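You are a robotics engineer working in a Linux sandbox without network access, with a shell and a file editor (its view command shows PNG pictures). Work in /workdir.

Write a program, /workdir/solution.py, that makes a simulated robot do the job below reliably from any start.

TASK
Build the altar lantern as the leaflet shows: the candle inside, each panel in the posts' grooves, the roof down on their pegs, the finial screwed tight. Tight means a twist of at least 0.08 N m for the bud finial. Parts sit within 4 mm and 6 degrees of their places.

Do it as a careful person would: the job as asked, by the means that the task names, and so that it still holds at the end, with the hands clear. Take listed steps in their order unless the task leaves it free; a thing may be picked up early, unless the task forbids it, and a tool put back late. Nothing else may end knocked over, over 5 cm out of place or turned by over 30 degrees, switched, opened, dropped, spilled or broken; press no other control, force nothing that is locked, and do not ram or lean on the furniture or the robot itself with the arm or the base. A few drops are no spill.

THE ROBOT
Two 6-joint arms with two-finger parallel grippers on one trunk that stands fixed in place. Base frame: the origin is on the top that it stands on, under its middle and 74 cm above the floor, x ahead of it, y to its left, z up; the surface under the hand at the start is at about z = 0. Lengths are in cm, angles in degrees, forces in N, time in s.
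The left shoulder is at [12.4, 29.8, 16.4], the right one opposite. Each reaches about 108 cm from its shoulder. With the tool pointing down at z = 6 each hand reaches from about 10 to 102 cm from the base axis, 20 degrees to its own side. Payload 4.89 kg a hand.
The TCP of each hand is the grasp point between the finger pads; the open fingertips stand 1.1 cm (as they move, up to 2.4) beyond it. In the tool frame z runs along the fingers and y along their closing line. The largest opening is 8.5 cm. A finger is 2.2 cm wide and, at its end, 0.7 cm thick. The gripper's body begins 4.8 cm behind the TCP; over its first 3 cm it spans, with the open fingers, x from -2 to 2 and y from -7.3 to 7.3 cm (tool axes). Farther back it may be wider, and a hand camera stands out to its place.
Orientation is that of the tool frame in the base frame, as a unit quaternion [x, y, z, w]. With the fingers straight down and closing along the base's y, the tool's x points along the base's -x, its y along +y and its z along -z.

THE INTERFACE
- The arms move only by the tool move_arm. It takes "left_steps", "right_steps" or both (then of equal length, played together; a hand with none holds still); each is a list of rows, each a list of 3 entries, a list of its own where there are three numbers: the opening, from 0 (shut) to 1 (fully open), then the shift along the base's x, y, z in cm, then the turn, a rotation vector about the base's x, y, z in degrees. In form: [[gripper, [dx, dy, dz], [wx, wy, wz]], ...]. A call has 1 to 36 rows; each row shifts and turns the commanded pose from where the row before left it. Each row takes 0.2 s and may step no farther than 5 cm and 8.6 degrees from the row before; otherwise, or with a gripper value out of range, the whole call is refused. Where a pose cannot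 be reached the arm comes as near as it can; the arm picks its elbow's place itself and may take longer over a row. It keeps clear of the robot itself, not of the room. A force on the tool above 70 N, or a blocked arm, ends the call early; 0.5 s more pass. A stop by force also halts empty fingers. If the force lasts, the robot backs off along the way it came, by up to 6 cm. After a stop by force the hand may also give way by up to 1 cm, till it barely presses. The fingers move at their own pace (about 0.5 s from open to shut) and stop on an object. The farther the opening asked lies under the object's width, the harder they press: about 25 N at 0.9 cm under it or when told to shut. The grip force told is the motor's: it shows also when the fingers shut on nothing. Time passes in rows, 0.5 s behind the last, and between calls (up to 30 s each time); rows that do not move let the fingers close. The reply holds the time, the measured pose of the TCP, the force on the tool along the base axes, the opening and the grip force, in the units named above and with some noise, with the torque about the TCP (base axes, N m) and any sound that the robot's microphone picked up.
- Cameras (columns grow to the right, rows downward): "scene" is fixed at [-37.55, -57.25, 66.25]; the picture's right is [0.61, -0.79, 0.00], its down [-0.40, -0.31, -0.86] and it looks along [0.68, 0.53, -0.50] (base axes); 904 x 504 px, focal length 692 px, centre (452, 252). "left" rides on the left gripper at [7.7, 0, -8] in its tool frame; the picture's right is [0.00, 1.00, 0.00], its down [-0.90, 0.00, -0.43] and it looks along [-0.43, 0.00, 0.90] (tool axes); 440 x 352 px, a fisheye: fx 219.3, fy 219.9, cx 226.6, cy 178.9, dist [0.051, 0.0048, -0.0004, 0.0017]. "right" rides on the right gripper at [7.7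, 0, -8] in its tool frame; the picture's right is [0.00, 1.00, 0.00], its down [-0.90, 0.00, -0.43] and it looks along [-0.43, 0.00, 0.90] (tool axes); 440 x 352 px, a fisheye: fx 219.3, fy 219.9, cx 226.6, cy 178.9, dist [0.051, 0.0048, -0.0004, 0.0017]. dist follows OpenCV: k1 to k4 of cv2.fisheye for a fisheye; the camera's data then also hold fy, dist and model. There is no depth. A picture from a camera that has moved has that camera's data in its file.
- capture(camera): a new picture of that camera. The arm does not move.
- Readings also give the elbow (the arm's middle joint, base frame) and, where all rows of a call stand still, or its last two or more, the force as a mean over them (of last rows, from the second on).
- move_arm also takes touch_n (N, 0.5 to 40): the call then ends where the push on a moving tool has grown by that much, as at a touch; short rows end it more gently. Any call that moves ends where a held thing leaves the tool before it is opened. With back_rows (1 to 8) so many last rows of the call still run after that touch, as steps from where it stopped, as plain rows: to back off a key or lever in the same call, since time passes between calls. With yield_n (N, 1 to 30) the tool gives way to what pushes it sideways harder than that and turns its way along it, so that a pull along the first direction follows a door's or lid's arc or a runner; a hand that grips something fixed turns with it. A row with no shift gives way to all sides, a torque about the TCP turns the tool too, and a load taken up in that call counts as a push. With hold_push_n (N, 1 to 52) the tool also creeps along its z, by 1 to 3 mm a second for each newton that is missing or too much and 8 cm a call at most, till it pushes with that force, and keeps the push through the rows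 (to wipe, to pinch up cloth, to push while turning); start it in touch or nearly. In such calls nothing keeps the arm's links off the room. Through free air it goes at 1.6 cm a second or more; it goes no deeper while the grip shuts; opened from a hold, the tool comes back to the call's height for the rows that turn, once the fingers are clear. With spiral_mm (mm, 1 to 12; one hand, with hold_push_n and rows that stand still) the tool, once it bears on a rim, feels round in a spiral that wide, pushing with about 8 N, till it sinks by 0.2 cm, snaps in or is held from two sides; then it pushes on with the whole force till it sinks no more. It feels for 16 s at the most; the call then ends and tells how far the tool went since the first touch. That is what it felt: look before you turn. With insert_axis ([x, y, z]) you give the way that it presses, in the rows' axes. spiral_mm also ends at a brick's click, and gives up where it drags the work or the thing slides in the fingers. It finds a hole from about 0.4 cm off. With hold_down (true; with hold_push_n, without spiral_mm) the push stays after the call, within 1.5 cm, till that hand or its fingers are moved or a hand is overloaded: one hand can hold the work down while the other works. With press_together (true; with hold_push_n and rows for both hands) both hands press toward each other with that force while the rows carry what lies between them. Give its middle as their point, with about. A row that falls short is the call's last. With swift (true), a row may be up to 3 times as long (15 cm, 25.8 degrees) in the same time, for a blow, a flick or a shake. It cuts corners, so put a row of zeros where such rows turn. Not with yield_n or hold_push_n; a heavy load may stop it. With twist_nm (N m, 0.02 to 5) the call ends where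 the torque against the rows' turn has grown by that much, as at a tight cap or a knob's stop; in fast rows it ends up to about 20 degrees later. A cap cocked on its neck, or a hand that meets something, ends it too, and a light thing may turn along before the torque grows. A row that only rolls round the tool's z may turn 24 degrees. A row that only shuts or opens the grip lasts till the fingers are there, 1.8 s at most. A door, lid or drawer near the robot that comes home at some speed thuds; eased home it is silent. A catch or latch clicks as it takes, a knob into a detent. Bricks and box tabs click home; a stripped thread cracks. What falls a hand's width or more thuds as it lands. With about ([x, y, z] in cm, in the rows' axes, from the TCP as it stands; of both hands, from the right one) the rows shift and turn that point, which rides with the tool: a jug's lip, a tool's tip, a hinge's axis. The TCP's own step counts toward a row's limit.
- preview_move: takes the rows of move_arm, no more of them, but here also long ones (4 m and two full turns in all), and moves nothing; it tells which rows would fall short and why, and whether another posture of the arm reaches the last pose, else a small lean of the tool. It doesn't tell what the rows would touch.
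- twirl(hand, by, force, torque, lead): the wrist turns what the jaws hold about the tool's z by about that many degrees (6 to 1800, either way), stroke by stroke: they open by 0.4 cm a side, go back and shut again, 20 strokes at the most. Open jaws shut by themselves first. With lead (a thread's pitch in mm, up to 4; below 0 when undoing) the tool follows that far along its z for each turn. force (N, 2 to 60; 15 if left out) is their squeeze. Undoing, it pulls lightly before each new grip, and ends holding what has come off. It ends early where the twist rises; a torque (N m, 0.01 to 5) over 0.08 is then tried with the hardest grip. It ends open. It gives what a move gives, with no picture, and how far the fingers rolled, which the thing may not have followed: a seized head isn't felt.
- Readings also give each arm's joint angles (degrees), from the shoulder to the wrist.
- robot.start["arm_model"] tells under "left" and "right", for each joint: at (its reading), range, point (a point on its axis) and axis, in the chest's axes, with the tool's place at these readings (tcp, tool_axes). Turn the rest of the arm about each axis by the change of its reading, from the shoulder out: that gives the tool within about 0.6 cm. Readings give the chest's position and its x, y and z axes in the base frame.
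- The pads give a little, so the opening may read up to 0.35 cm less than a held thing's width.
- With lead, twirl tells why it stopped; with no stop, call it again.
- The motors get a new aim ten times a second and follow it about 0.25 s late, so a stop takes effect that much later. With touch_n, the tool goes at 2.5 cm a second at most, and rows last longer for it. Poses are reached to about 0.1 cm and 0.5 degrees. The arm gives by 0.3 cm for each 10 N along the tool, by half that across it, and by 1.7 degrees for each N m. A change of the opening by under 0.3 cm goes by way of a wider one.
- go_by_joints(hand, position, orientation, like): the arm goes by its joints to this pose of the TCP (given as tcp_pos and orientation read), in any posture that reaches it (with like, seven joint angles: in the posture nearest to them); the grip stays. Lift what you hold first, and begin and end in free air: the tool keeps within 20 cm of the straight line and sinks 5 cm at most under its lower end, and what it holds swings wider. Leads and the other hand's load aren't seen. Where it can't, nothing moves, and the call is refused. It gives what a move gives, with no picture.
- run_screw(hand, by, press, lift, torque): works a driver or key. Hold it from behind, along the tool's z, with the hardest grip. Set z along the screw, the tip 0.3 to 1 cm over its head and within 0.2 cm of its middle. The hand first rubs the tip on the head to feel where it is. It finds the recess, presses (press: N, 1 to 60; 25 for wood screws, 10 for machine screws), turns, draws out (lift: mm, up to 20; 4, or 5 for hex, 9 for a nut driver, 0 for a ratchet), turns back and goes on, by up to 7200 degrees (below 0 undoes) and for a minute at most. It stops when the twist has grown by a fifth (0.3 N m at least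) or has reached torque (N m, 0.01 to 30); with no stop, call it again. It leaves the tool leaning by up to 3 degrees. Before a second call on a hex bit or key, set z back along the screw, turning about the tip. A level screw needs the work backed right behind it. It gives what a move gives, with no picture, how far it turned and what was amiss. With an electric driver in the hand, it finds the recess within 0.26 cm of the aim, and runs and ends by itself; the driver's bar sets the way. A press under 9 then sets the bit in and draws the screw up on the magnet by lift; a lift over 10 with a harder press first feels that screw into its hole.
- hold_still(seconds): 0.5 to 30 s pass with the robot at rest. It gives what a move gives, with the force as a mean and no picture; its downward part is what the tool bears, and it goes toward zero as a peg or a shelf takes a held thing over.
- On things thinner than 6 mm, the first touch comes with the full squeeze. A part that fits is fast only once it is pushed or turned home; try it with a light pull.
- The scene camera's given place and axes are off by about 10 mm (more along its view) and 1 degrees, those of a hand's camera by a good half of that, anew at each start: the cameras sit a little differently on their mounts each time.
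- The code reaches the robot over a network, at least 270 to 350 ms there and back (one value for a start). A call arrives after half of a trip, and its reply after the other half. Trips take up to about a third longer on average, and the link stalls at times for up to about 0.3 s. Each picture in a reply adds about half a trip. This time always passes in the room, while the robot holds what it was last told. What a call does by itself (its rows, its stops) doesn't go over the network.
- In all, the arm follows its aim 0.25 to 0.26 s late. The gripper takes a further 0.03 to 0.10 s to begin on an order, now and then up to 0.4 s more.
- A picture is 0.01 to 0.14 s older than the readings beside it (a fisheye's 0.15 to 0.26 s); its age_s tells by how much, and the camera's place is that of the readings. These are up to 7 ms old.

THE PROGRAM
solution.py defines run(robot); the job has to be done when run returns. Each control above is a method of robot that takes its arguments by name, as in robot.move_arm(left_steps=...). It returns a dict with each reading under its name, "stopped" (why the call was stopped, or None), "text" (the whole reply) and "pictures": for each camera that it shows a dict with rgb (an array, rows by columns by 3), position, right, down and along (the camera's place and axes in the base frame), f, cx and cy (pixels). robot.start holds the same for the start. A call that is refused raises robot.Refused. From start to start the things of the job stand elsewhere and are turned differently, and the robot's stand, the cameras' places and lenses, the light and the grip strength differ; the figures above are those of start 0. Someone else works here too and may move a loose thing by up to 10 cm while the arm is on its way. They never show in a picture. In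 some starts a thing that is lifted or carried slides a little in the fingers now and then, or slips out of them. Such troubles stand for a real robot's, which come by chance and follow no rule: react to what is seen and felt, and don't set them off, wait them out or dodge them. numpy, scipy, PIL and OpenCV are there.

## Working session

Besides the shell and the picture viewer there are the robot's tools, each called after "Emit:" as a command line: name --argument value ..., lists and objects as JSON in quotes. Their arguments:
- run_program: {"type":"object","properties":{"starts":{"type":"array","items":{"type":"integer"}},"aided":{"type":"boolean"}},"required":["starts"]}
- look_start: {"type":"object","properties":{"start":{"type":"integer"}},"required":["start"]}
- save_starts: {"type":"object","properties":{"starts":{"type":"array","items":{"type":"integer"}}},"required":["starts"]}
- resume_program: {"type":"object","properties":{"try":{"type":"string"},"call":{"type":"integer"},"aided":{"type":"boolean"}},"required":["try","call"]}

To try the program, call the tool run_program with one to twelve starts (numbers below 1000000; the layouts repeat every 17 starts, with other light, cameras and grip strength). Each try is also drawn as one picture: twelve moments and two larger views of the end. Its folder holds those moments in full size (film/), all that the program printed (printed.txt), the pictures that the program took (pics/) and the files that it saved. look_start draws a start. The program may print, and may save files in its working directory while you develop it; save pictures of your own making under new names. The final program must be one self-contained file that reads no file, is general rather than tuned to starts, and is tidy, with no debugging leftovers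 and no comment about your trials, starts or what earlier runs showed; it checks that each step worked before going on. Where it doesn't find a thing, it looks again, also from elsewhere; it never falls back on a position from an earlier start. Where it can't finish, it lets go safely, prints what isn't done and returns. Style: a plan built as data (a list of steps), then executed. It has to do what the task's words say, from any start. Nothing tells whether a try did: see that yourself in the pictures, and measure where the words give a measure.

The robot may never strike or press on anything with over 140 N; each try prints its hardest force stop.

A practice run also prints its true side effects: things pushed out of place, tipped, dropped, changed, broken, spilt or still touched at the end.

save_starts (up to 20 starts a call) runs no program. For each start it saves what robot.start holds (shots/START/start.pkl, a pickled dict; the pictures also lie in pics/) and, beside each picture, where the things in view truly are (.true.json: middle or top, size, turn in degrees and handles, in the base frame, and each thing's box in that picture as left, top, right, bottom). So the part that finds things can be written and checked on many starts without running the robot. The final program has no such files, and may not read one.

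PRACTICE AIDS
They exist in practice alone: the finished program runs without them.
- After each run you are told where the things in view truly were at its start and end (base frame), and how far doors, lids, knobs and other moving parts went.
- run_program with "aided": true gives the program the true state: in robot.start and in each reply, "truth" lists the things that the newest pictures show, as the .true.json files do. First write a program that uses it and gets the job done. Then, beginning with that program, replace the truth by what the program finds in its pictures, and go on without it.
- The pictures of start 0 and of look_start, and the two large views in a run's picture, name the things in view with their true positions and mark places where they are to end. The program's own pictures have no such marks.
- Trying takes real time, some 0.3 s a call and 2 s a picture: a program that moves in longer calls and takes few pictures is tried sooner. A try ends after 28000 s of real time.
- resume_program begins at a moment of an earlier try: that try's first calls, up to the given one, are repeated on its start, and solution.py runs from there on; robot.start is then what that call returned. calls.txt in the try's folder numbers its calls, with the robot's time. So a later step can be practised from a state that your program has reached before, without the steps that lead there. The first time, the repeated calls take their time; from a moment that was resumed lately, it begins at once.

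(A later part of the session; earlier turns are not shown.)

```bash
cd /workdir; cat src/c_shapes.py src/d_sight.py
```

```text
# ---------------------------------------------------------------- the kit's shapes

def polygon(corners):
    return heading(np.arange(corners) * 360.0 / corners)[:, :2]


def segment(first, last, inner):
    """An outline of an arc of the unit circle, closed through a point on the x axis."""
    return np.vstack([heading(np.linspace(first, last, 7))[:, :2], [inner, 0]])


def rectangle(length, width):
    return np.array([[1, -1], [1, 1], [-1, 1], [-1, -1]]) * [length / 2, width / 2]


class Solid:
    """A convex body: an outline scaled at each of its levels (z, scale), with points along its edges."""

    def __init__(self, paint, outline, levels, at=np.eye(4), weight=1.0, fewest=4):
        self.paint, self.weight = paint, weight
        rings = apply(at, [np.c_[outline * scale, np.full(len(outline), z)] for z, scale in levels])
        after = np.roll(rings, -1, axis=1)
        sides = unit(np.cross(after[:-1] - rings[:-1], rings[1:] - rings[:-1]))
        normals = np.vstack([-at[:3, 2], sides.reshape(-1, 3), at[:3, 2]])
        anchors = np.vstack([rings[0, 0], rings[:-1].reshape(-1, 3), rings[-1, 0]])
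        self.planes = np.c_[normals, -np.sum(normals * anchors, 1)]
        self.corners = rings.reshape(-1, 3)
        self.centre = self.corners.mean(0)
        self.radius = np.linalg.norm(self.corners - self.centre, axis=1).max()
        faces = np.concatenate([np.broadcast_to(normals[0], sides[:1].shape), sides,
                                np.broadcast_to(normals[-1], sides[:1].shape)])
        level = np.concatenate([rings, after, faces[:-1], faces[1:]], -1)
        rising = np.concatenate([rings[:-1], rings[1:], sides, np.roll(sides, 1, axis=1)], -1)
        marks = []
        for a, b, first, second in np.vstack([level.reshape(-1, 12), rising.reshape(-1, 12)]).reshape(-1, 4, 3):
            length = np.linalg.norm(b - a)
            if length > 0.08:
                count = max(int(length / 0.3), fewest if len(outline) == 4 and length > 0.4 else 1)
                marks += [[a + (b - a) * (k + 0.5) / count, (b - a) / length, first, second] for k in range(count)]
        self.marks = np.array(marks)


ROUND, HEXAGON = polygon(24), polygon(6)
BASE_TOP, POST_CIRCLE = 3.2, 6.6
TENON, POST_TOP, POST_LENGTH, PANEL_HEIGHT = 2.0, 12.0, 13.0, 10.0
KNOB_TOP, STUD_TOP = 5.2, 6.3

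SHAPES = {
    'base': [Solid('walnut', HEXAGON, [(1.0, 8.55), (3.0, 8.65), (BASE_TOP, 8.45)]),
             Solid('brass', ROUND, [(3.5, 2.5), (3.8, 2.5)], weight=0),
             Solid('walnut', ROUND, [(BASE_TOP, 2.05), (3.81, 2.05)], weight=0),
             *[Solid('hollow', rectangle(0.78, 1.18), [(3.1, 1), (BASE_TOP + 0.005, 1)],
                     upright(*POST_CIRCLE * heading(a)[:2], 0, a), weight=3) for a in range(0, 360, 60)]],
    'candle': [Solid('wax', ROUND, [(0.1, 1.88), (4.2, 1.92)]),
               Solid('gilt', polygon(8), [(4.2, 0.3), (5.0, 0.45), (6.2, 0.05)], weight=0)],
    'post': [*[Solid('ebony', segment(*arc), [(TENON, 1), (POST_TOP, 1)])
               for arc in ((0, 103, 0.34), (-103, 0, 0.34), (135, 225, -0.32))],
             *[Solid('hollow', outline, [(TENON + 0.1, 1), (POST_TOP - 0.1, 1)], weight=0)
               for outline in (0.99 * segment(103, 105, 0.3), 0.99 * segment(-105, -103, 0.3), 0.7 * polygon(12))],
             Solid('ebony', rectangle(0.8, 1.2), [(0, 0.8), (0.15, 1), (TENON, 1)]),
             Solid('ebony', polygon(8), [(POST_TOP - 0.2, 0.36), (12.55, 0.36), (POST_LENGTH, 0.14)])],
    'panel': [Solid('gilt', rectangle(5.76, 0.52), [(0, 1), (PANEL_HEIGHT, 1)], fewest=10)],
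    'roof': [Solid('red', HEXAGON, [(1.05, 9.5), (1.45, 9.55), (3.6, 1.6)]),
             Solid('walnut', ROUND, [(3.55, 1.72), (KNOB_TOP, 1.62)]),
             Solid('brass', polygon(8), [(KNOB_TOP, 0.25), (STUD_TOP, 0.25)], weight=0)],
    'finial': [Solid('brass', ROUND, [(0.1, 1.33), (1.0, 1.35), (1.4, 1.2)]),
               Solid('brass', ROUND, [(1.4, 1.2), (2.1, 1.31), (3.0, 0.93), (4.1, 0.05)])],
    'post rack': [Solid('pine', rectangle(8.8, 14.0), [(0, 1), (2.4, 1)])],
    'panel rack': [Solid('pine', rectangle(7.6, 18.6), [(0, 1), (2.2, 1)])],
}


def finger_solids(opening):
    """The fingers and their links as the hand's camera sees them, in the tool frame."""
    y, z = opening / 2, fingertip(opening)
    boxes = [(2.3, y, y + 1.3, z - 4.0, z + 0.1), (3.0, y + 0.1, y + 2.2, z - 6.0, z - 2.2),
             (4.0, y + 0.1, y + 3.8, z - 7.0, z - 4.2), (4.0, 0.9, 7.3, -9.0, z - 6.0)]
    return [Solid('robot', rectangle(length, far - near), [(low, 1), (high, 1)], upright(0, sign * (near + far) / 2))
            for length, near, far, low, high in boxes for sign in (-1, 1)]


class Part:
    """A rigid thing, placed in the frame of what carries it."""

    def __init__(self, kind, local, carrier=None, solids=None):
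        self.kind, self.local, self.carrier = kind, local, carrier
        self.solids = SHAPES[kind] if solids is None else solids

    @property
    def pose(self):
        return self.local if self.carrier is None else self.carrier.pose @ self.local

    @property
    def root(self):
        return self if self.carrier is None else self.carrier.root

    @property
    def corners(self):
        return np.vstack([solid.corners for solid in self.solids if solid.weight])

    @property
    def middle(self):
        return (self.corners[:, 2].min() + self.corners[:, 2].max()) / 2 * UP

    @property
    def lies(self):
        return self.pose[2, 2] < 0.75

    def rides_on(self, other):
        return self is other or (self.carrier is not None and self.carrier.rides_on(other))

    def hand_over(self, carrier):
        self.local = self.pose if carrier is None else np.linalg.inv(carrier.pose) @ self.pose
        self.carrier = carrier


def outline(parts, cell=1.0):
    """A point for each cell of space that the edges of some parts pass through."""
    points = np.vstack([np.zeros((0, 3))] + [apply(part.pose, solid.marks[:, 0]) for part in parts for solid in part.solids])
    points = points[np.argsort(-points[:, 2])]
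    return points[np.unique(np.floor(points / cell), axis=0, return_index=True)[1]]


def columns_of(parts):
    """Columns (x, y, top) under the edges of some parts."""
    points = outline(parts)
    points = points[np.argsort(-points[:, 2])]
    return points[np.unique(np.floor(points[:, :2]), axis=0, return_index=True)[1]]


# ---------------------------------------------------------------- seeing

# Colours (from above, from the side) as multiples of the bench's red, green and blue.
PAINTS = {
    'walnut': [(1.16, 0.67, 0.69), (0.54, 0.27, 0.21)],
    'ebony': [(1.31, 0.83, 0.92), (0.59, 0.29, 0.22)],
    'hollow': [(0.26, 0.11, 0.09), (0.23, 0.09, 0.05)],
    'pine': [(1.6, 1.04, 0.94), (0.93, 0.61, 0.52)],
    'gilt': [(2.0, 1.21, 0.83), (1.15, 0.64, 0.36)],
    'brass': [(1.25, 0.76, 0.21), (0.9, 0.59, 0.16)],
    'red': [(1.82, 0.81, 0.7), (1.0, 0.42, 0.3)],
    'wax': [(2.5, 1.9, 2.0), (0.98, 0.77, 0.67)],
    'robot': [(np.nan,) * 3, (np.nan,) * 3],
}


def cast(eye, rays, parts):
    """How far rays from the eye go among these parts, and the colour that they meet."""
    depth = eye[2] / np.maximum(-rays[:, 2], 1e-3)
    colour = np.ones_like(rays)
    for part in parts:
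        pose = part.pose
        origin, ways = (eye - pose[:3, 3]) @ pose[:3, :3], rays @ pose[:3, :3]
        for solid in part.solids:
            to = solid.centre - origin
            near = np.flatnonzero(to @ to - (ways @ to) ** 2 < solid.radius ** 2)
            if len(near):
                slope = ways[near] @ solid.planes[:, :3].T + 1e-12
                reach = -(solid.planes @ [*origin, 1]) / slope
                entry = np.where(slope < 0, reach, -np.inf)
                first = entry.max(1)
                hit = (first > 0) & (first < np.where(slope > 0, reach, np.inf).min(1)) & (first < depth[near])
                upward = solid.planes[entry[hit].argmax(1), :3] @ pose[2, :3] > 0.6
                depth[near[hit]] = first[hit]
                colour[near[hit]] = np.where(upward[:, None], *PAINTS[solid.paint])
    return depth, colour


class View:
    """One picture of a hand's camera, with its colours as multiples of the bench's."""

    def __init__(self, picture, tool, mount, opening, arms):
        rgb = picture['rgb'].astype(np.float32)
        red, green, blue = np.moveaxis(cv2.blur(rgb, (3, 3)), 2, 0)
        bench = (green > 1.12 * red) & (green > 1.05 * blue) & (green > 40)
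        self.rgb = rgb / np.median(rgb[bench] if bench.sum() > 500 else rgb.reshape(-1, 3), 0).clip(1)
        self.focal = np.array([picture['f'], picture['fy']])
        self.middle = np.array([picture['cx'], picture['cy']])
        self.dist = picture['dist']
        self.given, self.mount, self.arms = tool @ CAMERA, mount, arms
        self.blinds = [Part('fingers', tool, solids=finger_solids(opening))]
        self.free = None

    @property
    def pose(self):
        return self.given @ self.mount.local

    def project(self, points):
        pose = self.pose
        q = (points - pose[:3, 3]) @ pose[:3, :3]
        off = np.maximum(np.hypot(q[..., :1], q[..., 1:2]), 1e-9)
        angle = np.arctan2(off, q[..., 2:])
        return self.middle + self.focal * angle * np.polyval([*self.dist[::-1], 1], angle ** 2) * q[..., :2] / off

    def shows(self, pixels, margin=3):
        inside = (pixels > margin) & (pixels < np.array(self.rgb.shape[1::-1]) - 1 - margin)
        return inside.all(-1) & (np.linalg.norm(pixels - self.middle, axis=-1) < 238 - margin)

    def sample(self, image, pixels):
        pixels = pixels.astype(np.float32)
        return cv2.remap(image, pixels[..., 0], pixels[..., 1], cv2.INTER_CUBIC, borderMode=cv2.BORDER_REPLICATE)

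    def rays(self, pixels):
        flat = (pixels - self.middle) / self.focal
        off = angle = np.maximum(np.linalg.norm(flat, axis=-1, keepdims=True), 1e-9)
        for _ in range(4):
            angle = off / np.polyval([*self.dist[::-1], 1], angle ** 2)
        return np.concatenate([flat / off * np.sin(angle), np.cos(angle)], -1) @ self.pose[:3, :3].T

    def clear(self, pixels):
        """Whether the robot leaves the sight free at these pixels."""
        if self.free is None:
            grid = np.stack(np.meshgrid(*[np.arange(2, size, 4.0) for size in self.rgb.shape[1::-1]]), -1)
            eye, rays = self.pose[:3, 3], self.rays(grid).reshape(-1, 3)
            hidden = np.isnan(cast(eye, rays, self.blinds)[1][:, 0]) | self.behind_arms(eye + 200 * rays)
            self.free = (~hidden).reshape(grid.shape[:2]).astype(np.float32)
        return self.sample(self.free, pixels / 4 - 0.5) > 0.5

    def behind_arms(self, points):
        eye = self.pose[:3, 3]
        to = self.arms[:, :3] - eye
        along = unit(points - eye) @ to.T
        return ((np.sum(to * to, 1) - along ** 2 < self.arms[:, 3] ** 2) & (along > 0)
                & (along < np.linalg.norm(points - eye, axis=1)[:, None])).any(1)


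class Edges:
    """The edges that some parts should show in a view, and the colour steps that are there across them."""

    STEP = 0.5

    def __init__(self, view, parts, scene, reach):
        self.view, self.parts = view, parts
        eye = view.pose[:3, 3]
        marks, owner, weight, crease = [], [], [], []
        for index, part in enumerate(parts):
            origin = apply(np.linalg.inv(part.pose), eye)
            for solid in part.solids:
                facing = np.einsum('nfk,nk->nf', solid.marks[:, 2:], origin - solid.marks[:, 0]) > 0
                sharp = np.sum(solid.marks[:, 2] * solid.marks[:, 3], 1) < 0.6
                drawn = ((facing[:, 0] != facing[:, 1]) | (facing.all(1) & sharp)) & (solid.weight > 0)
                marks.append(solid.marks[drawn, :2])
                crease += [*facing.all(1)[drawn]]
                owner += [index] * drawn.sum()
                weight += [solid.weight] * drawn.sum()
        marks, self.owner, self.weight = np.vstack(marks), np.array(owner), np.array(weight, float)
        self.local = marks[:, 0]
        points, along = self.points(), np.einsum('nij,nj->ni', self.poses()[:, :3, :3], marks[:, 1])
        rays, distance = unit(points - eye), np.linalg.norm(points - eye, axis=1)
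        aside = unit(np.cross(rays, along)) * 0.7 / view.focal[0]
        depth, colour = cast(eye, unit(np.vstack([rays, rays + aside, rays - aside])), [*scene, *view.blinds])
        _, ahead, behind = np.split(colour, 3)
        self.pixels = view.project(points)
        run = view.project(points + 0.1 * along) - self.pixels
        self.normals = unit(run[:, ::-1] * [-1, 1])
        self.normals *= np.sign(np.sum(self.normals * (view.project(points + aside) - self.pixels), 1))[:, None]
        # Shadows change brightness but not hue, so a step in brightness counts only where it is large.
        step, shade = ahead - behind, unit(ahead + behind)
        brighter = np.sum(step * shade, 1, keepdims=True)
        heeded = 0.25 * np.clip(np.abs(brighter) / np.linalg.norm(ahead + behind, axis=1, keepdims=True) * 8 - 1, 0, 1)
        probe = step - (1 - heeded) * brighter * shade
        contrast = np.nan_to_num(np.sum(step * probe, 1) / np.sum((ahead + behind) ** 2, 1))
        self.weight *= np.minimum(np.linalg.norm(run, axis=1) * 1.5, 1)
        keep = ((depth[:len(points)] > distance - 0.08) & (contrast > 0.004) & view.shows(self.pixels)
                & ~view.behind_arms(points))
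        for name in ('local', 'owner', 'weight', 'pixels', 'normals'):
            setattr(self, name, getattr(self, name)[keep])
        self.offsets = np.arange(-reach, reach + 0.1, self.STEP)
        self.steps = np.zeros((0, len(self.offsets)))
        if keep.any():
            probe = (probe / np.sum(step * probe, 1, keepdims=True).clip(1e-6))[keep]
            line = self.pixels[:, None] + self.offsets[:, None] * self.normals[:, None]
            tangent = self.normals[:, None, ::-1] * [-1, 1]
            colours = sum(view.sample(view.rgb, line + k * tangent) for k in (-1, 0, 1)) / 3
            self.steps = gaussian_filter1d(np.einsum('nsk,nk->ns', colours, probe), 1.3, order=1, mode='nearest') / self.STEP
            # In the hand's shade a top may be darker than its sides.
            shaded = (np.array(crease) & (distance < 14))[keep]
            self.steps[shaded] = np.abs(self.steps[shaded])

    def poses(self):
        return np.array([part.pose for part in self.parts])[self.owner]

    def points(self):
        poses = self.poses()
        return np.einsum('nij,nj->ni', poses[:, :3, :3], self.local) + poses[:, :3, 3]

    def shifts(self):
        """How far the edges now lie from where they were first drawn, across themselves."""
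        return np.sum((self.view.project(self.points()) - self.pixels) * self.normals, 1)

    def support(self, shifts):
        """How well the picture bears out each of several sets of shifts."""
        strength = self.steps.clip(0) / (self.steps.clip(0) + 0.12)
        index = np.rint((shifts - self.offsets[0]) / self.STEP).astype(int).clip(0, len(self.offsets) - 1)
        return strength[np.arange(len(strength)), index] @ self.weight

    def lock(self, shifts):
        """Ties each edge to the colour step nearest to these shifts."""
        before, here, after = self.steps[:, :-2], self.steps[:, 1:-1], self.steps[:, 2:]
        merit = np.where((here > before) & (here >= after), here, 0) * np.exp(-(self.offsets[1:-1] - shifts[:, None]) ** 2 / 4)
        at = np.arange(len(here)), merit.argmax(1)
        bend = np.minimum(before[at] - 2 * here[at] + after[at], -1e-9)
        self.found = self.offsets[1:-1][at[1]] + self.STEP * (0.5 * (before[at] - after[at]) / bend).clip(-1, 1)
        self.trust = self.weight * (merit[at] > 1e-4) * (here[at] / 0.12).clip(0, 1) ** 2

    def agreement(self):
        """The weight of the edges that the picture shows where they now lie, and of them all."""
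        return (np.sqrt(self.trust * self.weight) * (np.abs(self.found - self.shifts()) < 1.2)).sum(), self.weight.sum()


class Play:
    """How far some parts may be off: likely shifts and turns, each in a frame that is fixed in its part."""

    def __init__(self, *entries):
        self.entries = [(part, part.local @ pivot, np.linalg.inv(pivot), np.array(spread, float))
                        for part, spread, pivot in entries]
        self.free = np.flatnonzero(np.concatenate([spread for *_, spread in self.entries]))
        self.now = np.zeros(len(self.free))

    def set(self, amounts):
        self.now = amounts
        every = np.zeros((len(self.entries), 6))
        every.flat[self.free] = amounts
        for (part, before, after, spread), amount in zip(self.entries, every):
            part.local = before @ frame(*np.split(amount * spread, 2)) @ after

    def slopes(self, edges):
        """The edges' shifts, and how they change with each amount."""
        now, columns = self.now, []
        for nudge in [*np.eye(len(now)) * 1e-3, 0]:
            self.set(now + nudge)
            columns.append(np.concatenate([e.shifts() for e in edges]))
        return columns[-1], (np.array(columns[:-1]) - columns[-1]).T / 1e-3

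    def hunt(self, edges):
        """Locks the edges of one view at the best of many trial poses."""
        shifts, slopes = self.slopes([edges])
        chance = np.random.default_rng(0)
        best = np.zeros((1, len(self.now)))
        for width, count in ((1.2, 3000), (0.3, 1000), (0.1, 600), (0.03, 400)):
            trials = np.vstack([best, best[chance.integers(len(best), size=count)] + chance.normal(0, width, (count, len(self.now)))])
            merit = edges.support(shifts + trials @ slopes.T) * np.exp(-0.01 * np.sum(trials ** 2, 1))
            best = trials[np.argsort(-merit)[:count // 200]]
        edges.lock(shifts + slopes @ best[0])
        return best[0]

    def solve(self, edges, widths):
        """Fits the amounts to locked edges, heeding less and less those that lie far off."""
        found, trust = np.concatenate([e.found for e in edges]), np.concatenate([e.trust for e in edges])
        for width in widths:
            shifts, slopes = self.slopes(edges)
            change = np.zeros_like(self.now)
            for _ in range(5):
                heed = trust / (1 + ((found - shifts - slopes @ change) / width) ** 2) ** 2
                change = np.linalg.solve(slopes.T @ (heed[:, None] * slopes) + np.eye(len(change)),
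                                         slopes.T @ (heed * (found - shifts)) - self.now)
            self.set(self.now + change)


def refine(views, parts, scene, play, rounds=2):
    """Fits poses that are nearly right to the edges in some views; tells what share of them agrees, and of how many."""
    for _ in range(rounds):
        edges = [Edges(view, parts, scene, 5) for view in views]
        for e in edges:
            e.lock(np.zeros(len(e.weight)))
        play.solve(edges, (2.0, 1.0))
    agreed, total = np.sum([e.agreement() for e in edges], 0)
    return agreed / max(total, 1), total


def track(view, parts, scene, play, reach=16):
    """Fits poses that may be off by some pixels to the edges in one view."""
    edges = Edges(view, parts, scene, reach)
    if len(edges.weight):
        play.set(play.hunt(edges))
    return refine([view], parts, scene, play)
```

```bash
cd /workdir; cat src/e_survey.py src/f_bench.py
```

```text
# ---------------------------------------------------------------- finding things on the bench

def tones(rgb):
    """Two hues and the brightness of colours, as logarithms."""
    red, green, blue = np.moveaxis(np.log(np.asarray(rgb, np.float32) + 0.03), -1, 0)
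    return np.stack([red - green, blue - green, green], -1)


def likeness(rgb, paint):
    """For each pixel, from 0 to 1, how much it looks like a paint or like the bench."""
    seen = tones(cv2.GaussianBlur(rgb, (0, 0), 0.7))
    if paint == 'bench':
        return np.clip((0.16 - seen[..., 0]) / 0.06, 0, 1) * (np.abs(seen[..., 1]) < 0.2) * (seen[..., 2] > -1.2)
    spread = np.array([0.1, 0.45 if paint in ('brass', 'gilt') else 0.14, 0.6], np.float32)
    return np.max([np.exp(-0.5 * np.sum(((seen - tone) / spread) ** 2, -1)) for tone in tones(PAINTS[paint])], 0)


class Survey:
    """Level slices of the space over the bench, as several views show it."""

    def __init__(self, views, cell):
        self.views, self.cell = views, cell
        self.grid = np.stack(np.meshgrid(np.arange(-12, 72, cell), np.arange(-66, 66, cell), indexing='ij'), -1)
        self.images, self.sights, self.slices = {}, {}, {}

    def sight(self, z):
        """Where each view has the cells of a slice, and whether it sees them."""
        if z not in self.sights:
            points = np.dstack([self.grid, np.full(self.grid.shape[:2], z)])
            pixels = [view.project(points).astype(np.float32) for view in self.views]
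            self.sights[z] = pixels, np.array([view.shows(p) & view.clear(p) for view, p in zip(self.views, pixels)])
        return self.sights[z]

    def slice(self, z, paint):
        """How much of a paint the cells show; for the bench, how surely some view looks through them."""
        if paint not in self.images:
            self.images[paint] = [likeness(view.rgb, paint).astype(np.float32) for view in self.views]
        if (z, paint) not in self.slices:
            pixels, seen = self.sight(z)
            values = seen * np.array([view.sample(image, p) for view, image, p in zip(self.views, self.images[paint], pixels)])
            self.slices[z, paint] = values.max(0).clip(0, 1) if paint == 'bench' else values.sum(0) / seen.sum(0).clip(2)
        return self.slices[z, paint]

    def candidates(self, parts, levels, yaws, taken):
        """The places (score, pose) off some columns where a group of parts, led by its first, fits best."""
        span = np.arange(-13, 13.1, self.cell)
        window = np.stack(np.meshgrid(span, span, indexing='ij'), -1)
        scores = []
        for yaw in yaws:
            place = upright(0, 0, 0, yaw) @ np.linalg.inv(parts[0].pose)
            painted, free = [], []
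            for z in levels:
                points = np.dstack([window, np.full(window.shape[:2], z), np.ones(window.shape[:2])])
                gaps = {}
                for part in parts:
                    local = points @ np.linalg.inv(place @ part.pose).T
                    for solid in part.solids:
                        if solid.weight and solid.paint != 'hollow' and solid.corners[:, 2].min() < local[0, 0, 2] < solid.corners[:, 2].max():
                            gaps[solid.paint] = np.minimum(gaps.get(solid.paint, np.inf), (local @ solid.planes[1:-1].T).max(-1))
                for paint, gap in gaps.items():
                    painted.append(self.mean_under(self.slice(z, paint), gap < 0.05))
                gap = np.min(list(gaps.values()), 0)
                free.append(self.mean_under(self.slice(z, 'bench'), (gap > 0.9) & (gap < 2.2)))
                free.append(1 - self.mean_under(self.slice(z, 'bench'), gap < -0.2 + 0.3 * (gap.min() > -0.4)))
            scores.append(np.sqrt(np.prod(painted, 0).clip(0) ** (1 / len(painted))) * np.mean(free, 0) ** 2)
        best, turn = np.max(scores, 0), np.argmax(scores, 0)
        best[self.footprint(taken)] = 0
        found = []
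        while len(found) < 3 and best.max() > max([0.2] + [0.8 * score for score, _ in found]):
            cell = np.unravel_index(best.argmax(), best.shape)
            found.append((best[cell], upright(*self.grid[cell], 0, yaws[turn[cell]])))
            best[np.linalg.norm(self.grid - self.grid[cell], axis=-1) < 5] = 0
        return found

    @staticmethod
    def mean_under(values, mask):
        return cv2.filter2D(values.astype(np.float32), -1, mask.astype(np.float32) / mask.sum(), borderType=cv2.BORDER_CONSTANT)

    def footprint(self, columns):
        """The cells under and between some columns."""
        return binary_fill_holes(cKDTree(columns[:, :2]).query(self.grid)[0] < 1.6)

    def clutter(self, known, feet):
        """Columns (x, y, top) for what stands on the bench besides known columns and the robot, and for the wall."""
        x = self.grid[..., 0]
        other = ~self.footprint(known) & (cKDTree(feet).query(self.grid)[0] > 11) & (x > 2)
        top, standing = np.zeros(x.shape, np.float32), other
        for z in range(1, 31, 2):
            filled = standing & (self.slice(z, 'bench') < 0.5) & (self.sight(z)[1].sum(0) >= 2)
            filled = binary_opening(filled, np.ones((2, 2)))
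            top[filled] = z + 2
            standing = binary_dilation(filled, np.ones((3, 3))) & other
        # No view passes close before the leaflet, which leans back; it rises no steeper than this.
        for row in range(1, len(top)):
            top[row] = np.minimum(top[row], top[row - 1] + 2.5 * self.cell + 1.5 * (top[row - 1] == 0))
        wall = x[(self.slice(1, 'bench') > 0.5).sum(1) > 8].max()
        top[x >= wall] = 90
        outer = top > cv2.erode(top, np.ones((3, 3)))
        return np.c_[self.grid[outer], top[outer]]


class Traces:
    """Where some views show a paint that the known parts do not account for."""

    def __init__(self, views, paint, scene):
        self.views, self.images = views, []
        for view in views:
            size = view.rgb.shape[1::-1]
            rays = view.rays(np.stack(np.meshgrid(*[np.arange(0.5, side, 2) for side in size]), -1))
            depth, colour = cast(view.pose[:3, 3], rays.reshape(-1, 3), scene)
            known = cv2.dilate(likeness(colour.reshape(rays.shape), paint) ** 0.25, np.ones((3, 3)))
            shown = np.sqrt(likeness(view.rgb, paint)) * (1 - 0.7 * cv2.resize(known, size))
            self.images.append(np.dstack([shown, cv2.resize(depth.reshape(known.shape).clip(0, 200), size)]).astype(np.float32))

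    def at(self, points):
        """From 0 to 1, how well the views agree that the paint is at each of a table of points."""
        total, count = 0, 0
        for view, image in zip(self.views, self.images):
            pixels = view.project(points)
            shown, depth = np.moveaxis(view.sample(image, pixels), -1, 0)
            seen = view.shows(pixels) & view.clear(pixels) & (depth > np.linalg.norm(points - view.pose[:3, 3], axis=-1) - 0.5)
            total, count = total + seen * np.log(shown.clip(0.05, 1)), count + seen
        return np.exp((total - 0.7) / (count + 0.5)) * (count > 1)

    def peaks(self, cells):
        """Up to three points, over some cells (x, y) of the bench, round which there is most of the paint."""
        points = np.stack([np.c_[cells, np.full(len(cells), z)] for z in (0.5, 1.5, 3, 4.5, 7, 10)], 1)
        values = self.at(points) ** 3
        points, values = points[values > 0.1], values[values > 0.1]
        found = []
        while len(found) < 3 and len(points):
            near = cdist(points, points) < 3
            core = near[np.argmax(near @ values)]
            found.append(np.average(points[core], 0, values[core]))
            far = np.linalg.norm(points - found[-1], axis=1) > 7
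            points, values = points[far], values[far]
        return found

    def fill(self, part, peak):
        """The pose near a peak in which a part best lies within the paint."""
        chance = np.random.default_rng(0)
        body = chance.permutation(outline([Part(part.kind, OWN)], 0.8) - part.middle)[:40] * 0.9
        turns, places = Rotation.random(60, chance), np.tile(peak, (60, 1))
        for shift, turn in ((1.5, 90), (1, 20), (0.6, 10), (0.3, 5), (0.15, 2.5)):
            parents = np.arange(3000) % len(places)
            turns = Rotation.from_rotvec(chance.normal(0, turn, (3000, 3)), degrees=True) * turns[parents]
            places = places[parents] + chance.normal(0, shift, (3000, 3))
            points = np.einsum('nij,mj->nmi', turns.as_matrix(), body)
            places[:, 2] = np.maximum(places[:, 2], -points[..., 2].min(1))
            best = np.argsort(0.01 * places[:, 2] - self.at(points + places[:, None]).mean(1))[:60]
            turns, places = turns[best], places[best]
        return frame(places[0], turns[0].as_rotvec(degrees=True)) @ frame(-part.middle)


# ---------------------------------------------------------------- the bench

# For each thing: the slices in which it is looked for, and the turn after which it looks the same from afar.
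SEARCHES = {'base': ((2,), 60), 'roof': ((2,), 60), 'post rack': ((2, 5, 10), 180), 'panel rack': ((2, 5, 10), 180),
            'candle': ((2, 4), 0), 'finial': ((1.2, 2), 0)}
SLOTS = {'post': [(x, y, 0.5) for x in (-2.3, 2.3) for y in (-4.5, 0, 4.5)],
         'panel': [(0, y, 0.4) for y in (-7.5, -4.5, -1.5, 1.5, 4.5, 7.5)]}
STATIONS = [(25, 45, 80), (18, 38, 170), (15, 10, 190), (42, 8, -70), (42, 25, 10)]
NO_LOAD = np.zeros((0, 4))


def stations(side):
    """Points from which to look over the left (1) or the right (-1) half of the bench."""
    return [(x, side * y, side * yaw) for x, y, yaw in STATIONS]


def level_play(thing, shift, turn, rise=0, tilt=0):
    """The play of a thing about its middle, in level axes; a lying post may also roll."""
    pivot = np.linalg.inv(thing.pose) @ upright(*apply(thing.pose, thing.middle), bearing(thing.pose[:3, 2]))
    return thing, (shift, shift, rise, 8 if thing.kind == 'post' and thing.lies else tilt, tilt, turn), pivot


class Bench:
    """What the robot knows of its bench: where things are, and how its arms get about."""

    def __init__(self, robot):
        self.robot = robot
        self.arms = [Arm(robot, side) for side in ('right', 'left')]
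        self.things = {kind: Part(kind, np.eye(4)) for kind in SEARCHES}
        self.parts = [*self.things.values()]
        self.parts += [Part(kind, frame(slot), self.things[f'{kind} rack']) for kind in SLOTS for slot in SLOTS[kind]]
        self.missing = [*self.things.values()]
        self.clutter, self.cells = np.zeros((0, 3)), np.zeros((0, 2))
        self.leans = []
        self.active = None

    def other(self, arm):
        return self.arms[arm is self.arms[0]]

    def group(self, root):
        return [part for part in self.parts if part.rides_on(root)]

    def scene(self, *left_out):
        """The parts whose places are known, without those on some roots."""
        return [part for part in self.parts if not any(part.rides_on(root) for root in [*left_out, *self.missing])]

    def columns(self, *left_out):
        return np.vstack([self.clutter, columns_of(self.scene(*left_out, *[arm.hand for arm in self.arms]))])

    # Getting about.

    def surroundings(self, arm, *left_out):
        other = self.other(arm)
        return Obstacles(self.columns(*left_out), np.vstack([MAST, other.spheres(other.pose)]))

    def sweep(self, arm, swing):
        """The poses by which the tucked arm swings toward a bearing, as far as they are clear."""
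        start = float(arm.swing(arm.pose)[0])
        poses = [arm.in_plane(angle, 27, 52) for angle in np.linspace(start, swing, int(abs(swing - start) / 6) + 2)]
        scene = Obstacles(self.columns(), MAST), arm.width, arm.load
        return [poses[0], *itertools.takewhile(lambda pose: arm.clearance(pose, *scene) > 0.8, poses[1:])]

    def parking(self, arm):
        return self.sweep(arm, arm.inward * 110)

    def make_way(self, arm):
        """Parks the other arm behind the trunk."""
        other = self.other(arm)
        poses = self.parking(other)
        if np.linalg.norm(poses[-1][:3] - other.pose[:3]) > 2:
            self.travel(other, poses[0])
            other.follow(poses)
        self.active = arm

    def way(self, arm, goal):
        """The best way to a pose, from the parking place too: (clearance, poses)."""
        lead = [arm.pose]
        if arm.inward * arm.swing(arm.pose)[0] > 80 and arm.pose[2] > 50:
            lead = self.sweep(arm, arm.inward * np.clip(arm.inward * arm.swing(goal)[0], 0, 60))
        room, poses = arm.route(lead[-1], goal, self.surroundings(arm), max(arm.width, arm.grip), arm.load)
        return room, poses if poses is None else np.vstack([*lead[1:], poses])

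    def travel(self, arm, goal):
        room, poses = self.way(arm, goal)
        log('travel', arm.side, np.array(goal), 'room %.1f' % room)
        if room < 0.5:
            raise Trouble(f'the {arm.side} arm has no clear way')
        arm.follow(poses)

    # Looking.

    def look(self, arm):
        """Takes a picture; the camera's given axes are finer than the arm's reading, but lean by a steady amount."""
        picture = self.robot.capture(camera=arm.side)['pictures'][arm.side]
        tool = arm.tool.copy()
        axes = Rotation.from_matrix(np.transpose([picture[name] for name in ('right', 'down', 'along')]))
        tool[:3, :3] = axes.as_matrix() @ CAMERA[:3, :3].T
        self.leans.append(turn_between(tool, arm.tool))
        tool[:3, :3] = frame(turn=np.median(self.leans, 0))[:3, :3] @ tool[:3, :3]
        arm.hand.local = tool
        root, middle, _, _ = arm.shape(arm.pose, arm.width, NO_LOAD)
        other = self.other(arm)
        view = View(picture, tool, arm.mount, arm.width, np.vstack([MAST, root[0], middle[0, :-8], other.spheres(other.pose)]))
        keep(self, arm, view, picture)
        return view

    def look_at(self, arm, target, distance, yaws, aside=0.0):
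        """A view of a point from the first of these sides that can be reached, or None."""
        for yaw in yaws:
            camera = tool_frames(tool_pose(ORIGIN, yaw)) @ CAMERA
            room, poses = self.way(arm, tool_pose(target - apply(camera, (aside, 0, distance)), yaw))
            if room > 1.5 and not arm.refuses(poses):
                arm.follow(poses)
                return self.look(arm)
        return None

    def look_round(self, arm, stations, distance):
        """Views of points on the bench, each (x, y, yaw) from about that side."""
        views = [self.look_at(arm, np.array([x, y, 0]), distance, yaw + np.array([0, 30, -30, 60, -60])) for x, y, yaw in stations]
        return [view for view in views if view]

    def sight(self, view, thing):
        """Follows a thing, with all that it carries, in a view; tells False if the view shows it gone."""
        before = thing.local
        share, amount = track(view, self.group(thing), self.scene(), Play(level_play(thing, 0.25, 1.5)))
        log('sight', thing.kind, '%.2f %.0f' % (share, amount), six(np.linalg.inv(before) @ thing.local))
        if share < 0.55 or amount < 15:
            thing.local = before
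        return share >= 0.55 or amount < 15

    def fit(self, thing, views, *play):
        """Fits a roughly placed thing to the views that show it best; tells what share of its edges agrees."""
        group, scene = self.group(thing), self.scene() + self.group(thing)
        shown = [Edges(view, group, scene, 1).weight.sum() for view in views]
        best = [views[index] for index in np.argsort(shown)[::-1][:4]]
        track(best[0], group, scene, Play(level_play(thing, *play)))
        return refine(best, group, scene, Play(level_play(thing, *play)), 3)[0]

    def candidates(self, survey, thing):
        levels, period = SEARCHES[thing.kind]
        return survey.candidates(self.group(thing), levels, np.arange(0, max(period, 1), 6) - period / 2, columns_of(self.scene()))

    def sketch(self, views):
        """Places the large things roughly, by their colours and shapes alone."""
        survey = Survey(views, 0.5)
        for thing in [thing for thing in self.missing if SEARCHES[thing.kind][1]]:
            for score, pose in self.candidates(survey, thing)[:1]:
                log('sketch', thing.kind, round(float(score), 2), np.r_[pose[:2, 3], bearing(pose[:3, 0])])
                if score > 0.4:
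                    thing.local = pose
                    self.missing.remove(thing)

    def find(self, views):
        """Places those missing things whose colours and edges the views show."""
        survey = Survey(views, 0.5)
        for thing in [thing for thing in self.missing if thing.kind in SEARCHES]:
            trials = []
            for score, pose in self.candidates(survey, thing):
                for flip in (0, 180) if thing.kind == 'post rack' else (0,):
                    thing.local = pose @ upright(0, 0, 0, flip)
                    trials.append((score, self.fit(thing, views, 0.7, 5), thing.local))
            log('find', thing.kind, [(round(float(a), 2), round(float(b), 2), np.r_[c[:2, 3], bearing(c[:3, 0])]) for a, b, c in trials])
            trials = [trial for trial in trials if trial[1] > 0.6]
            if trials:
                thing.local = max(trials, key=lambda trial: trial[0] * trial[1])[2]
                self.missing.remove(thing)

    def map_clutter(self, views):
        feet = [arm.foot[:2] for arm in self.arms] + [MAST[0, :2]]
        survey, known = Survey(views, 1.0), columns_of(self.scene())
        self.clutter = survey.clutter(known, feet)
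        self.cells = survey.grid[(survey.slice(1, 'bench') > 0.5) | survey.footprint(known)]

    def calibrate(self, arm):
        """Learns how an arm's camera sits on its mount from views of the base; returns them."""
        base = self.things['base']
        top = apply(base.pose, BASE_TOP * UP)
        swing = arm.swing(tool_pose(top, 0))[0]
        views = [self.look_at(arm, top, distance, swing + roll + np.array([0, 20, -20, 40, -40]), aside)
                 for roll, distance, aside in ((-150, 25, 0), (-90, 32, 9), (-30, 25, 0), (30, 32, -9), (90, 25, 0), (150, 32, 9))]
        views = [view for view in views if view]
        scene, edges = self.scene(), []
        for view in views:
            edges.append(Edges(view, [base], scene, 24))
            play = Play((base, (0.8, 0.8, 0.6, 0, 0, 2.5), OWN))
            play.hunt(edges[-1])
            play.set(0 * play.now)
        if len(views) >= 3:
            play = Play((arm.mount, (0.6, 0.6, 0.8, 0.6, 0.6, 0.6), OWN), level_play(base, 1, 3))
            play.solve(edges, (20, 8, 3, 1.5))
            q = refine(views, [base], scene, play)
            log('calibrate', arm.side, len(views), q, play.now, np.r_[base.pose[:2, 3], bearing(base.pose[:3, 0])])
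            if q[0] > 0.8:
                return views
        raise Trouble(f'the {arm.side} camera could not be set by the base')

    def explore(self):
        """Finds the kit and whatever else stands about, and sets both cameras."""
        views = []
        for arm in self.arms:
            swing = float(arm.swing(arm.pose)[0])
            arm.follow([raised(arm.pose, 38 - arm.pose[2])])
            for roll, out in ((-135, 40), (-45, 45), (45, 34), (135, 42)):
                arm.follow(arm.leg(arm.unwound(arm.pose), arm.in_plane(swing, out, 44, arm.inward * roll)))
                views.append(self.look(arm))
        self.sketch(views)
        self.map_clutter(views)
        for arm in self.arms:
            self.make_way(arm)
            views += self.look_round(arm, stations(-arm.inward), 55)
            if self.things['base'] in self.missing:
                views += self.look_round(arm, stations(arm.inward), 55)
                self.sketch(views)
            views += self.calibrate(arm)
        self.missing = [*self.things.values()]
        self.find(views)
        self.map_clutter(views)
```

```bash
cd /workdir; cat src/f_find.py src/h_plan.py src/x_dev.py src/y_run.py src/z_dev.py; cat rv.py heldset.py t16.py summ.py t12.py
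```

```text
# ---------------------------------------------------------------- finding what was moved or dropped

# A seat is a place on something (None: the bench), and how far over it the part first meets its rim.
Seat = namedtuple('Seat', 'onto local entry')
LOOSE = ('candle', 'roof', 'finial')


def place_of(seat, spin=0):
    return (OWN if seat.onto is None else seat.onto.pose) @ seat.local @ upright(0, 0, 0, spin)


def turned(part, pose, turn):
    """A pose of a part after a turn about its middle, in its own axes."""
    return pose @ frame(part.middle, turn) @ frame(-part.middle)


def on_bench(part, pose):
    """The same pose, raised or lowered until the part touches the bench."""
    return frame(-apply(pose, part.corners)[:, 2].min() * UP) @ pose


def lookalikes(part, pose):
    """Poses in which a part fills about the same space."""
    if part.kind in ('candle', 'finial'):
        here = frame(apply(pose, part.middle) - part.middle)
        return [on_bench(part, turned(part, here, turn)) for turn in (ORIGIN, *90 * heading(np.arange(0, 360, 30)))]
    spins = {'post': range(0, 360, 30), 'roof': (0, 20, 40), 'panel': (0,)}[part.kind]
    ends = [pose] if part.kind == 'panel' else [pose, turned(part, pose, (0, 180, 0))]
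    return [turned(part, end, spin * UP) for end in ends for spin in spins]


def at_rest(part):
    """The pose near its own in which a part stands or lies flat on the bench, or None."""
    up = part.pose[2, :3]
    rest = UP if not part.lies else np.sign(up) * [0, 1, 0] if part.kind == 'panel' else unit(up * [1, 1, 0])
    pose = on_bench(part, turned(part, part.pose, np.degrees(np.cross(rest, up))))
    off = np.linalg.norm(apply(pose, part.corners) - apply(part.pose, part.corners), axis=1).max()
    return pose if off < 0.6 and up @ rest > 0.95 else None


class Finder(Bench):
    """Looks for things that are not where they were."""

    def __init__(self, robot):
        super().__init__(robot)
        self.seats = {part: [Seat(part.carrier, part.local, part.carrier.corners[:, 2].max() - part.local[2, 3])]
                      if part.carrier else [] for part in self.parts}

    def seat_of(self, part):
        entries = [seat.entry for seat in self.seats[part] if seat.onto and seat.onto is part.carrier]
        return Seat(part.carrier, part.local, entries[-1] if entries else 0.3)

    def lose(self, part):
        part.hand_over(None)
        self.missing.append(part)

    def locate(self, part, views):
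        """Places a part that has left the hand: on or in a seat that it has been at, or wherever it has fallen."""
        last, trials = part.local, []
        for part.local in map(place_of, self.seats[part]):
            trials.append((self.fit(part, views, 0.1, 2, 0.8, 0.5) + 0.1, part.local))
        log('locate seats', [round(float(t[0]), 2) for t in trials])
        if max(share for share, _ in trials) < 0.85:
            traces = Traces(views, part.solids[0].paint, self.scene())
            others = [apply(other.pose, other.middle) for other in self.scene()]
            for peak in traces.peaks(self.cells):
                for part.local in lookalikes(part, traces.fill(part, peak)):
                    share, rest = self.fit(part, views, 0.4, 4, 0.4, 4), at_rest(part)
                    if rest is not None:
                        part.local = rest
                        share = self.fit(part, views, 0.2, 2) + 0.05
                    if cdist([apply(part.pose, part.middle)], others).min() > 1.5:
                        trials.append((share, part.local))
                log('locate peak', peak, np.array([t[0] for t in trials]))
        share, part.local = max(trials, key=lambda trial: trial[0])
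        log('LOCATE', part.kind, round(float(share), 2), apply(part.pose, part.middle), part.pose[:3, 2])
        if share < 0.65:
            part.local = last
            return
        self.missing.remove(part)
        for seat in self.seats[part]:
            off = np.linalg.inv(place_of(seat)) @ part.pose
            if part.carrier is None and np.hypot(*off[:2, 3]) < 0.5 and -0.5 < off[2, 3] < seat.entry and off[2, 2] > 0.995:
                part.carrier, part.local = seat.onto, seat.local @ frame(off[2, 3] * (off[2, 3] > 0.35) * UP)

    def search(self, thing):
        """Looks for a missing thing: round where it was, round its seats, and then all over the bench."""
        spots = []
        for x, y in [place[:2, 3] for place in (thing.pose, *map(place_of, self.seats[thing][::-1]))]:
            if all(np.hypot(x - spot[0][0], y - spot[0][1]) > 8 for spot in spots):
                spots.append([(x, y, yaw) for yaw in range(-135, 180, 90)])
        views = []
        for spot, distance in [*zip(spots, itertools.repeat(40)), (stations(1) + stations(-1), 48)]:
            views += self.look_round(self.active, spot, distance)
            if views and self.seats[thing]:
                self.locate(thing, views)
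            elif views:
                self.find(views)
            if thing not in self.missing:
                return
        raise Trouble(f'the {thing.kind} is not to be found')


# ---------------------------------------------------------------- the plan

PANEL_CIRCLE = POST_CIRCLE * np.cos(np.radians(30))
PLAN = [
    Step('candle', Builder.mount, 'candle', 'base', upright(0, 0, BASE_TOP), 0.6),
    *[Step(f'post {n + 1}', Builder.mount, 'post', 'base',
           upright(0, 0, 0, 60 * n) @ upright(POST_CIRCLE, 0, BASE_TOP - TENON), TENON) for n in range(6)],
    *[Step(f'panel {n + 1}', Builder.mount, 'panel', 'base',
           upright(0, 0, 0, 60 * n + 30) @ upright(PANEL_CIRCLE, 0, BASE_TOP, 90), PANEL_HEIGHT) for n in range(6)],
    Step('roof', Builder.mount, 'roof', 'base', upright(0, 0, 13.25), 1.0),
    Step('finial on its stud', Builder.mount, 'finial', 'roof', upright(0, 0, 5.85), 0.45),
    Step('finial tight', Builder.screw, 'finial', 'roof', upright(0, 0, 5.25), 0),
]

import pickle, time, os
np.set_printoptions(precision=2, suppress=True, linewidth=220)
OUT = []
import builtins
def log(*a):
    with open('log.txt', 'a') as f: builtins.print(*a, file=f)
def dump(): pickle.dump(OUT, open('explore.pkl', 'wb'))
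def trace(arm, rows, options):
    r = arm.reply
    extra = [l for l in r['text'].split('\n') if not l.startswith(('t:', 'left_', 'right_', 'chest', 'right joints', 'left joints', 'stopped', 'head pan'))]
    log(f"   [{r['t']:.0f}] {arm.side[0]} {len(rows)}r {options or ''} pose={arm.pose} miss={10 * (arm.tool[:3, 3] - arm.aim[:3, 3])} F={arm.force} w={arm.width} g={r[arm.side + '_gripper_force']}", (r['stopped'] or '')[:150], extra or '')
def truth(r):
    T = {}
    for t in r.get('truth', []): T.setdefault(t['name'], []).append(t)
    return T

def keep(bench, arm, view, picture):
    view.raw = picture['rgb']; view.index = len(OUT)
    log(f'   look #{len(OUT)}')
    OUT.append(dict(side=arm.side, pic=picture, tool=arm.tool.copy(), width=arm.width, arms=view.arms, mount=arm.mount.local.copy(),
                    truth=arm.reply.get('truth'), clutter=bench.clutter, cells=bench.cells, lost=[bench.parts.index(p) for p in bench.missing], seats=[[(None if s.onto is None else bench.parts.index(s.onto), s.local, s.entry) for s in bench.seats[p]] for p in bench.parts], missing=[p.kind for p in bench.missing],
                    parts=[(p.kind, p.local.copy(), None if p.carrier is None else bench.parts.index(p.carrier) if p.carrier in bench.parts else 'hand') for p in bench.parts]))
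def six(T): return np.r_[T[:3, 3], Rotation.from_matrix(T[:3, :3]).as_rotvec(degrees=True)]


def run(robot):
    builder, to_do = Builder(robot), list(PLAN)
    try:
        builder.explore()
        while to_do:
            log('STEP', to_do[0].name, 'cpu %.0f' % time.process_time())
            builder.perform(to_do[0])
            to_do.pop(0)
    except (Trouble, robot.Refused) as trouble:
        print(f'Stopped: {trouble}. Not done: {", ".join(step.name for step in to_do)}.')
        import traceback; log('CRASH', traceback.format_exc())
    with suppress(Trouble, robot.Refused):
        builder.withdraw()

real_run = run
def run(robot):
    try: real_run(robot)
    except Exception:
        import traceback; log('CRASH', traceback.format_exc())
    finally: dump()
"""Viewer for explore.pkl of dev runs."""
from lib import *
import lib
from mont import mont
import pickle, glob
def load(run):
    return pickle.load(open(glob.glob(f'/workdir/runs/{run}*/explore.pkl')[0] if not run.startswith('/') else run, 'rb'))
class Shot:
    def __init__(s, o):
        s.o = o; s.hand = Part('hand', o['tool'], solids=[]); s.mount = Part('mount', o['mount'], solids=[])
        s.parts = [Part(k, l.copy()) for k, l, c in o['parts']]
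        for p, (k, l, c) in zip(s.parts, o['parts']): p.carrier = None if c is None else s.hand if c == 'hand' else s.parts[c]
        s.things = {p.kind: p for p in s.parts[:6]}
        s.view = View(o['pic'], o['tool'], s.mount, o['width'], o['arms']); s.view.raw = o['pic']['rgb']
        s.scene = [p for p in s.parts if p.root.kind not in o['missing']]
        s.held = next((p for p in s.parts if p.carrier is s.hand), None)
        s.truth = {}
        for t in o['truth'] or []: s.truth.setdefault(t['name'], []).append(t)
    def group(s, r): return [p for p in s.parts if p.rides_on(r)]
def show(view, parts, scene, scale=5, box=560, gain=1.3, dots=True, grow=1.15):
    im = cv2.resize(np.clip((view.raw[:, :, ::-1] / 255.) ** 0.8 * 255 * gain, 0, 255).astype(np.uint8), None, fx=scale, fy=scale, interpolation=cv2.INTER_CUBIC)
    e = Edges(view, parts, scene, 5)
    if not len(e.weight): return cv2.resize(im, (box, box))
    e.lock(np.zeros(len(e.weight))); S = lambda u: tuple(np.round(((u + 0.5) * scale - 0.5) * 4).astype(int))
    h = np.ptp(e.pixels, axis=0).max() / 2 * grow * scale; rad = int(max(4, 5 * 2 * h / box))
    for u, n, f, t in zip(e.pixels, e.normals, e.found, e.trust / e.weight) if dots else []:
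        cv2.circle(im, S(u), rad, (255, 255, 0) if t > 0.3 and abs(f) < 1.2 else (0, 0, 255), -1, cv2.LINE_AA, 2)
        if t > 0.3: cv2.line(im, S(u), S(u + n * f), (255, 255, 255), 1, cv2.LINE_AA, 2)
    c = (e.pixels.min(0) + e.pixels.max(0)) / 2 * scale
    M = np.array([[box / 2 / h, 0, box / 2 - c[0] * box / 2 / h], [0, box / 2 / h, box / 2 - c[1] * box / 2 / h]])
    return cv2.warpAffine(cv2.GaussianBlur(im, (0, 0), max(0.3, 0.4 * 2 * h / box)), M, (box, box))
def raw(view, gain=1.3): return np.clip((view.raw[:, :, ::-1] / 255.) ** 0.8 * 255 * gain, 0, 255).astype(np.uint8)
def save(ims, cols=3, name='view/a.png', scale=1): mont(ims, name, scale, cols)
import sys
from rv import *
NAMES={'post':('lantern post',6.5),'panel':('pierced panel',5.0),'candle':('battery candle',3.1),'roof':('lantern roof',3.2),'finial':('bud finial',2.1)}
def heldshots(pats):
    for pat in pats:
        for d in sorted(glob.glob(f'/workdir/runs/{pat}*')):
            O=load(d+'/explore.pkl')
            for i,o in enumerate(O):
                if any(c=='hand' for _,_,c in o['parts']):
                    s=Shot(o); n,h=NAMES[s.held.kind]; s.tag=f"{d.split('start')[-1]}#{i}"
                    c=apply(s.held.pose,h*UP); T=s.truth.get(n,[])
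                    if not T: continue
                    t=min(T,key=lambda t:np.linalg.norm(t['centre']-c)); s.true=t; s.mid=h
                    s.err=lambda s=s: (np.array(s.true['centre'])-apply(s.held.pose,s.mid*UP))@s.hand.pose[:3,:3]
                    if np.linalg.norm(s.err())<4: yield s
if __name__=='__main__':
    last=None
    for s in heldshots(sys.argv[1:]):
        e=s.err(); st=s.tag.split('#')[0]
        if st!=last: print('\n'+st,end=': '); last=st
        print(f"{s.held.kind[:3]}{e[2]:.1f}"+(f"(x{e[0]:.1f})" if abs(e[0])>0.15 else '')+(f"(t{s.true['tilt']})" if s.true['tilt'] else ''),end=' ')
from heldset import *
import lib
LL=[]; lib.log=lambda *a: LL.append(a)
class B:
    def __init__(s,sc): s.sc=sc
    def scene(s): return s.sc
kinds=sys.argv[1].split(',')
for s in heldshots(sys.argv[2:]):
    if s.held.kind not in kinds: continue
    how=STANDING[s.held.kind]
    if s.tag.startswith('41#') and int(s.tag[3:])>53 and '019' in sys.argv[2]: continue
    e0=s.err(); sl=Builder.sight_held(B(s.scene),s.view,s.held,how); e=s.err()
    flag=abs(e0[2])>0.3 or abs(e[2])>0.25 or abs(e[0])>0.2 or LL[-1][2].max()<0.6
    print(s.tag,s.held.kind,'true slide %.2f est %.2f'%(e0[2],sl),e,LL[-1][2],'***' if flag else '',flush=True)
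import sys, glob, re
for pat in sys.argv[1:]:
  for d in sorted(glob.glob(f'runs/{pat}*')):
    L=open(d+'/log.txt').read().split('\n'); out=[]; cur=None
    for l in L:
        if l.startswith('STEP'): cur=[l[5:].split(' cpu')[0].replace('panel ','L').replace('post ','P'),0,0,'']; out.append(cur); cpu=l.split('cpu')[-1]
        elif cur is None: continue
        elif l.startswith('approach') or l.startswith('upright'): cur[3]=l.split()[1][0]
        elif l.startswith('PROBE'): cur[1]+=1
        elif l.startswith('PUSHED'): cur[2]+=1
        elif l.startswith('find') : cur[0]+='?'
        elif l.startswith('TROUBLE') : cur[0]+='!'
        elif l.startswith('CRASH') : cur[0]+='CRASH'
    print(d[5:], ' '.join(f"{n}{a}" + (f"({p},{q})" if p>1 or q else '') for n,p,q,a in out), 'cpu', cpu)
from rv import *
import glob,os
for d in sorted(glob.glob('runs/01[6-9]_*')+glob.glob('runs/02*')):
    if not os.path.exists(d+'/explore.pkl'): continue
    O=pickle.load(open(d+'/explore.pkl','rb')); last={}; out=[]
    for i,o in enumerate(O):
        for t in o.get('truth') or []:
            n=t['name']
            if n in ('battery candle','lantern roof','bud finial','lantern base') and t['foot_top_z'][0]<0.2:
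                c=np.array(t['centre'][:2])
                if n in last and np.linalg.norm(c-last[n][0])>0.25: out.append((n[-6:],last[n][1],i,last[n][0],c))
                last[n]=(c,i)
    if out: print(d,out)
```

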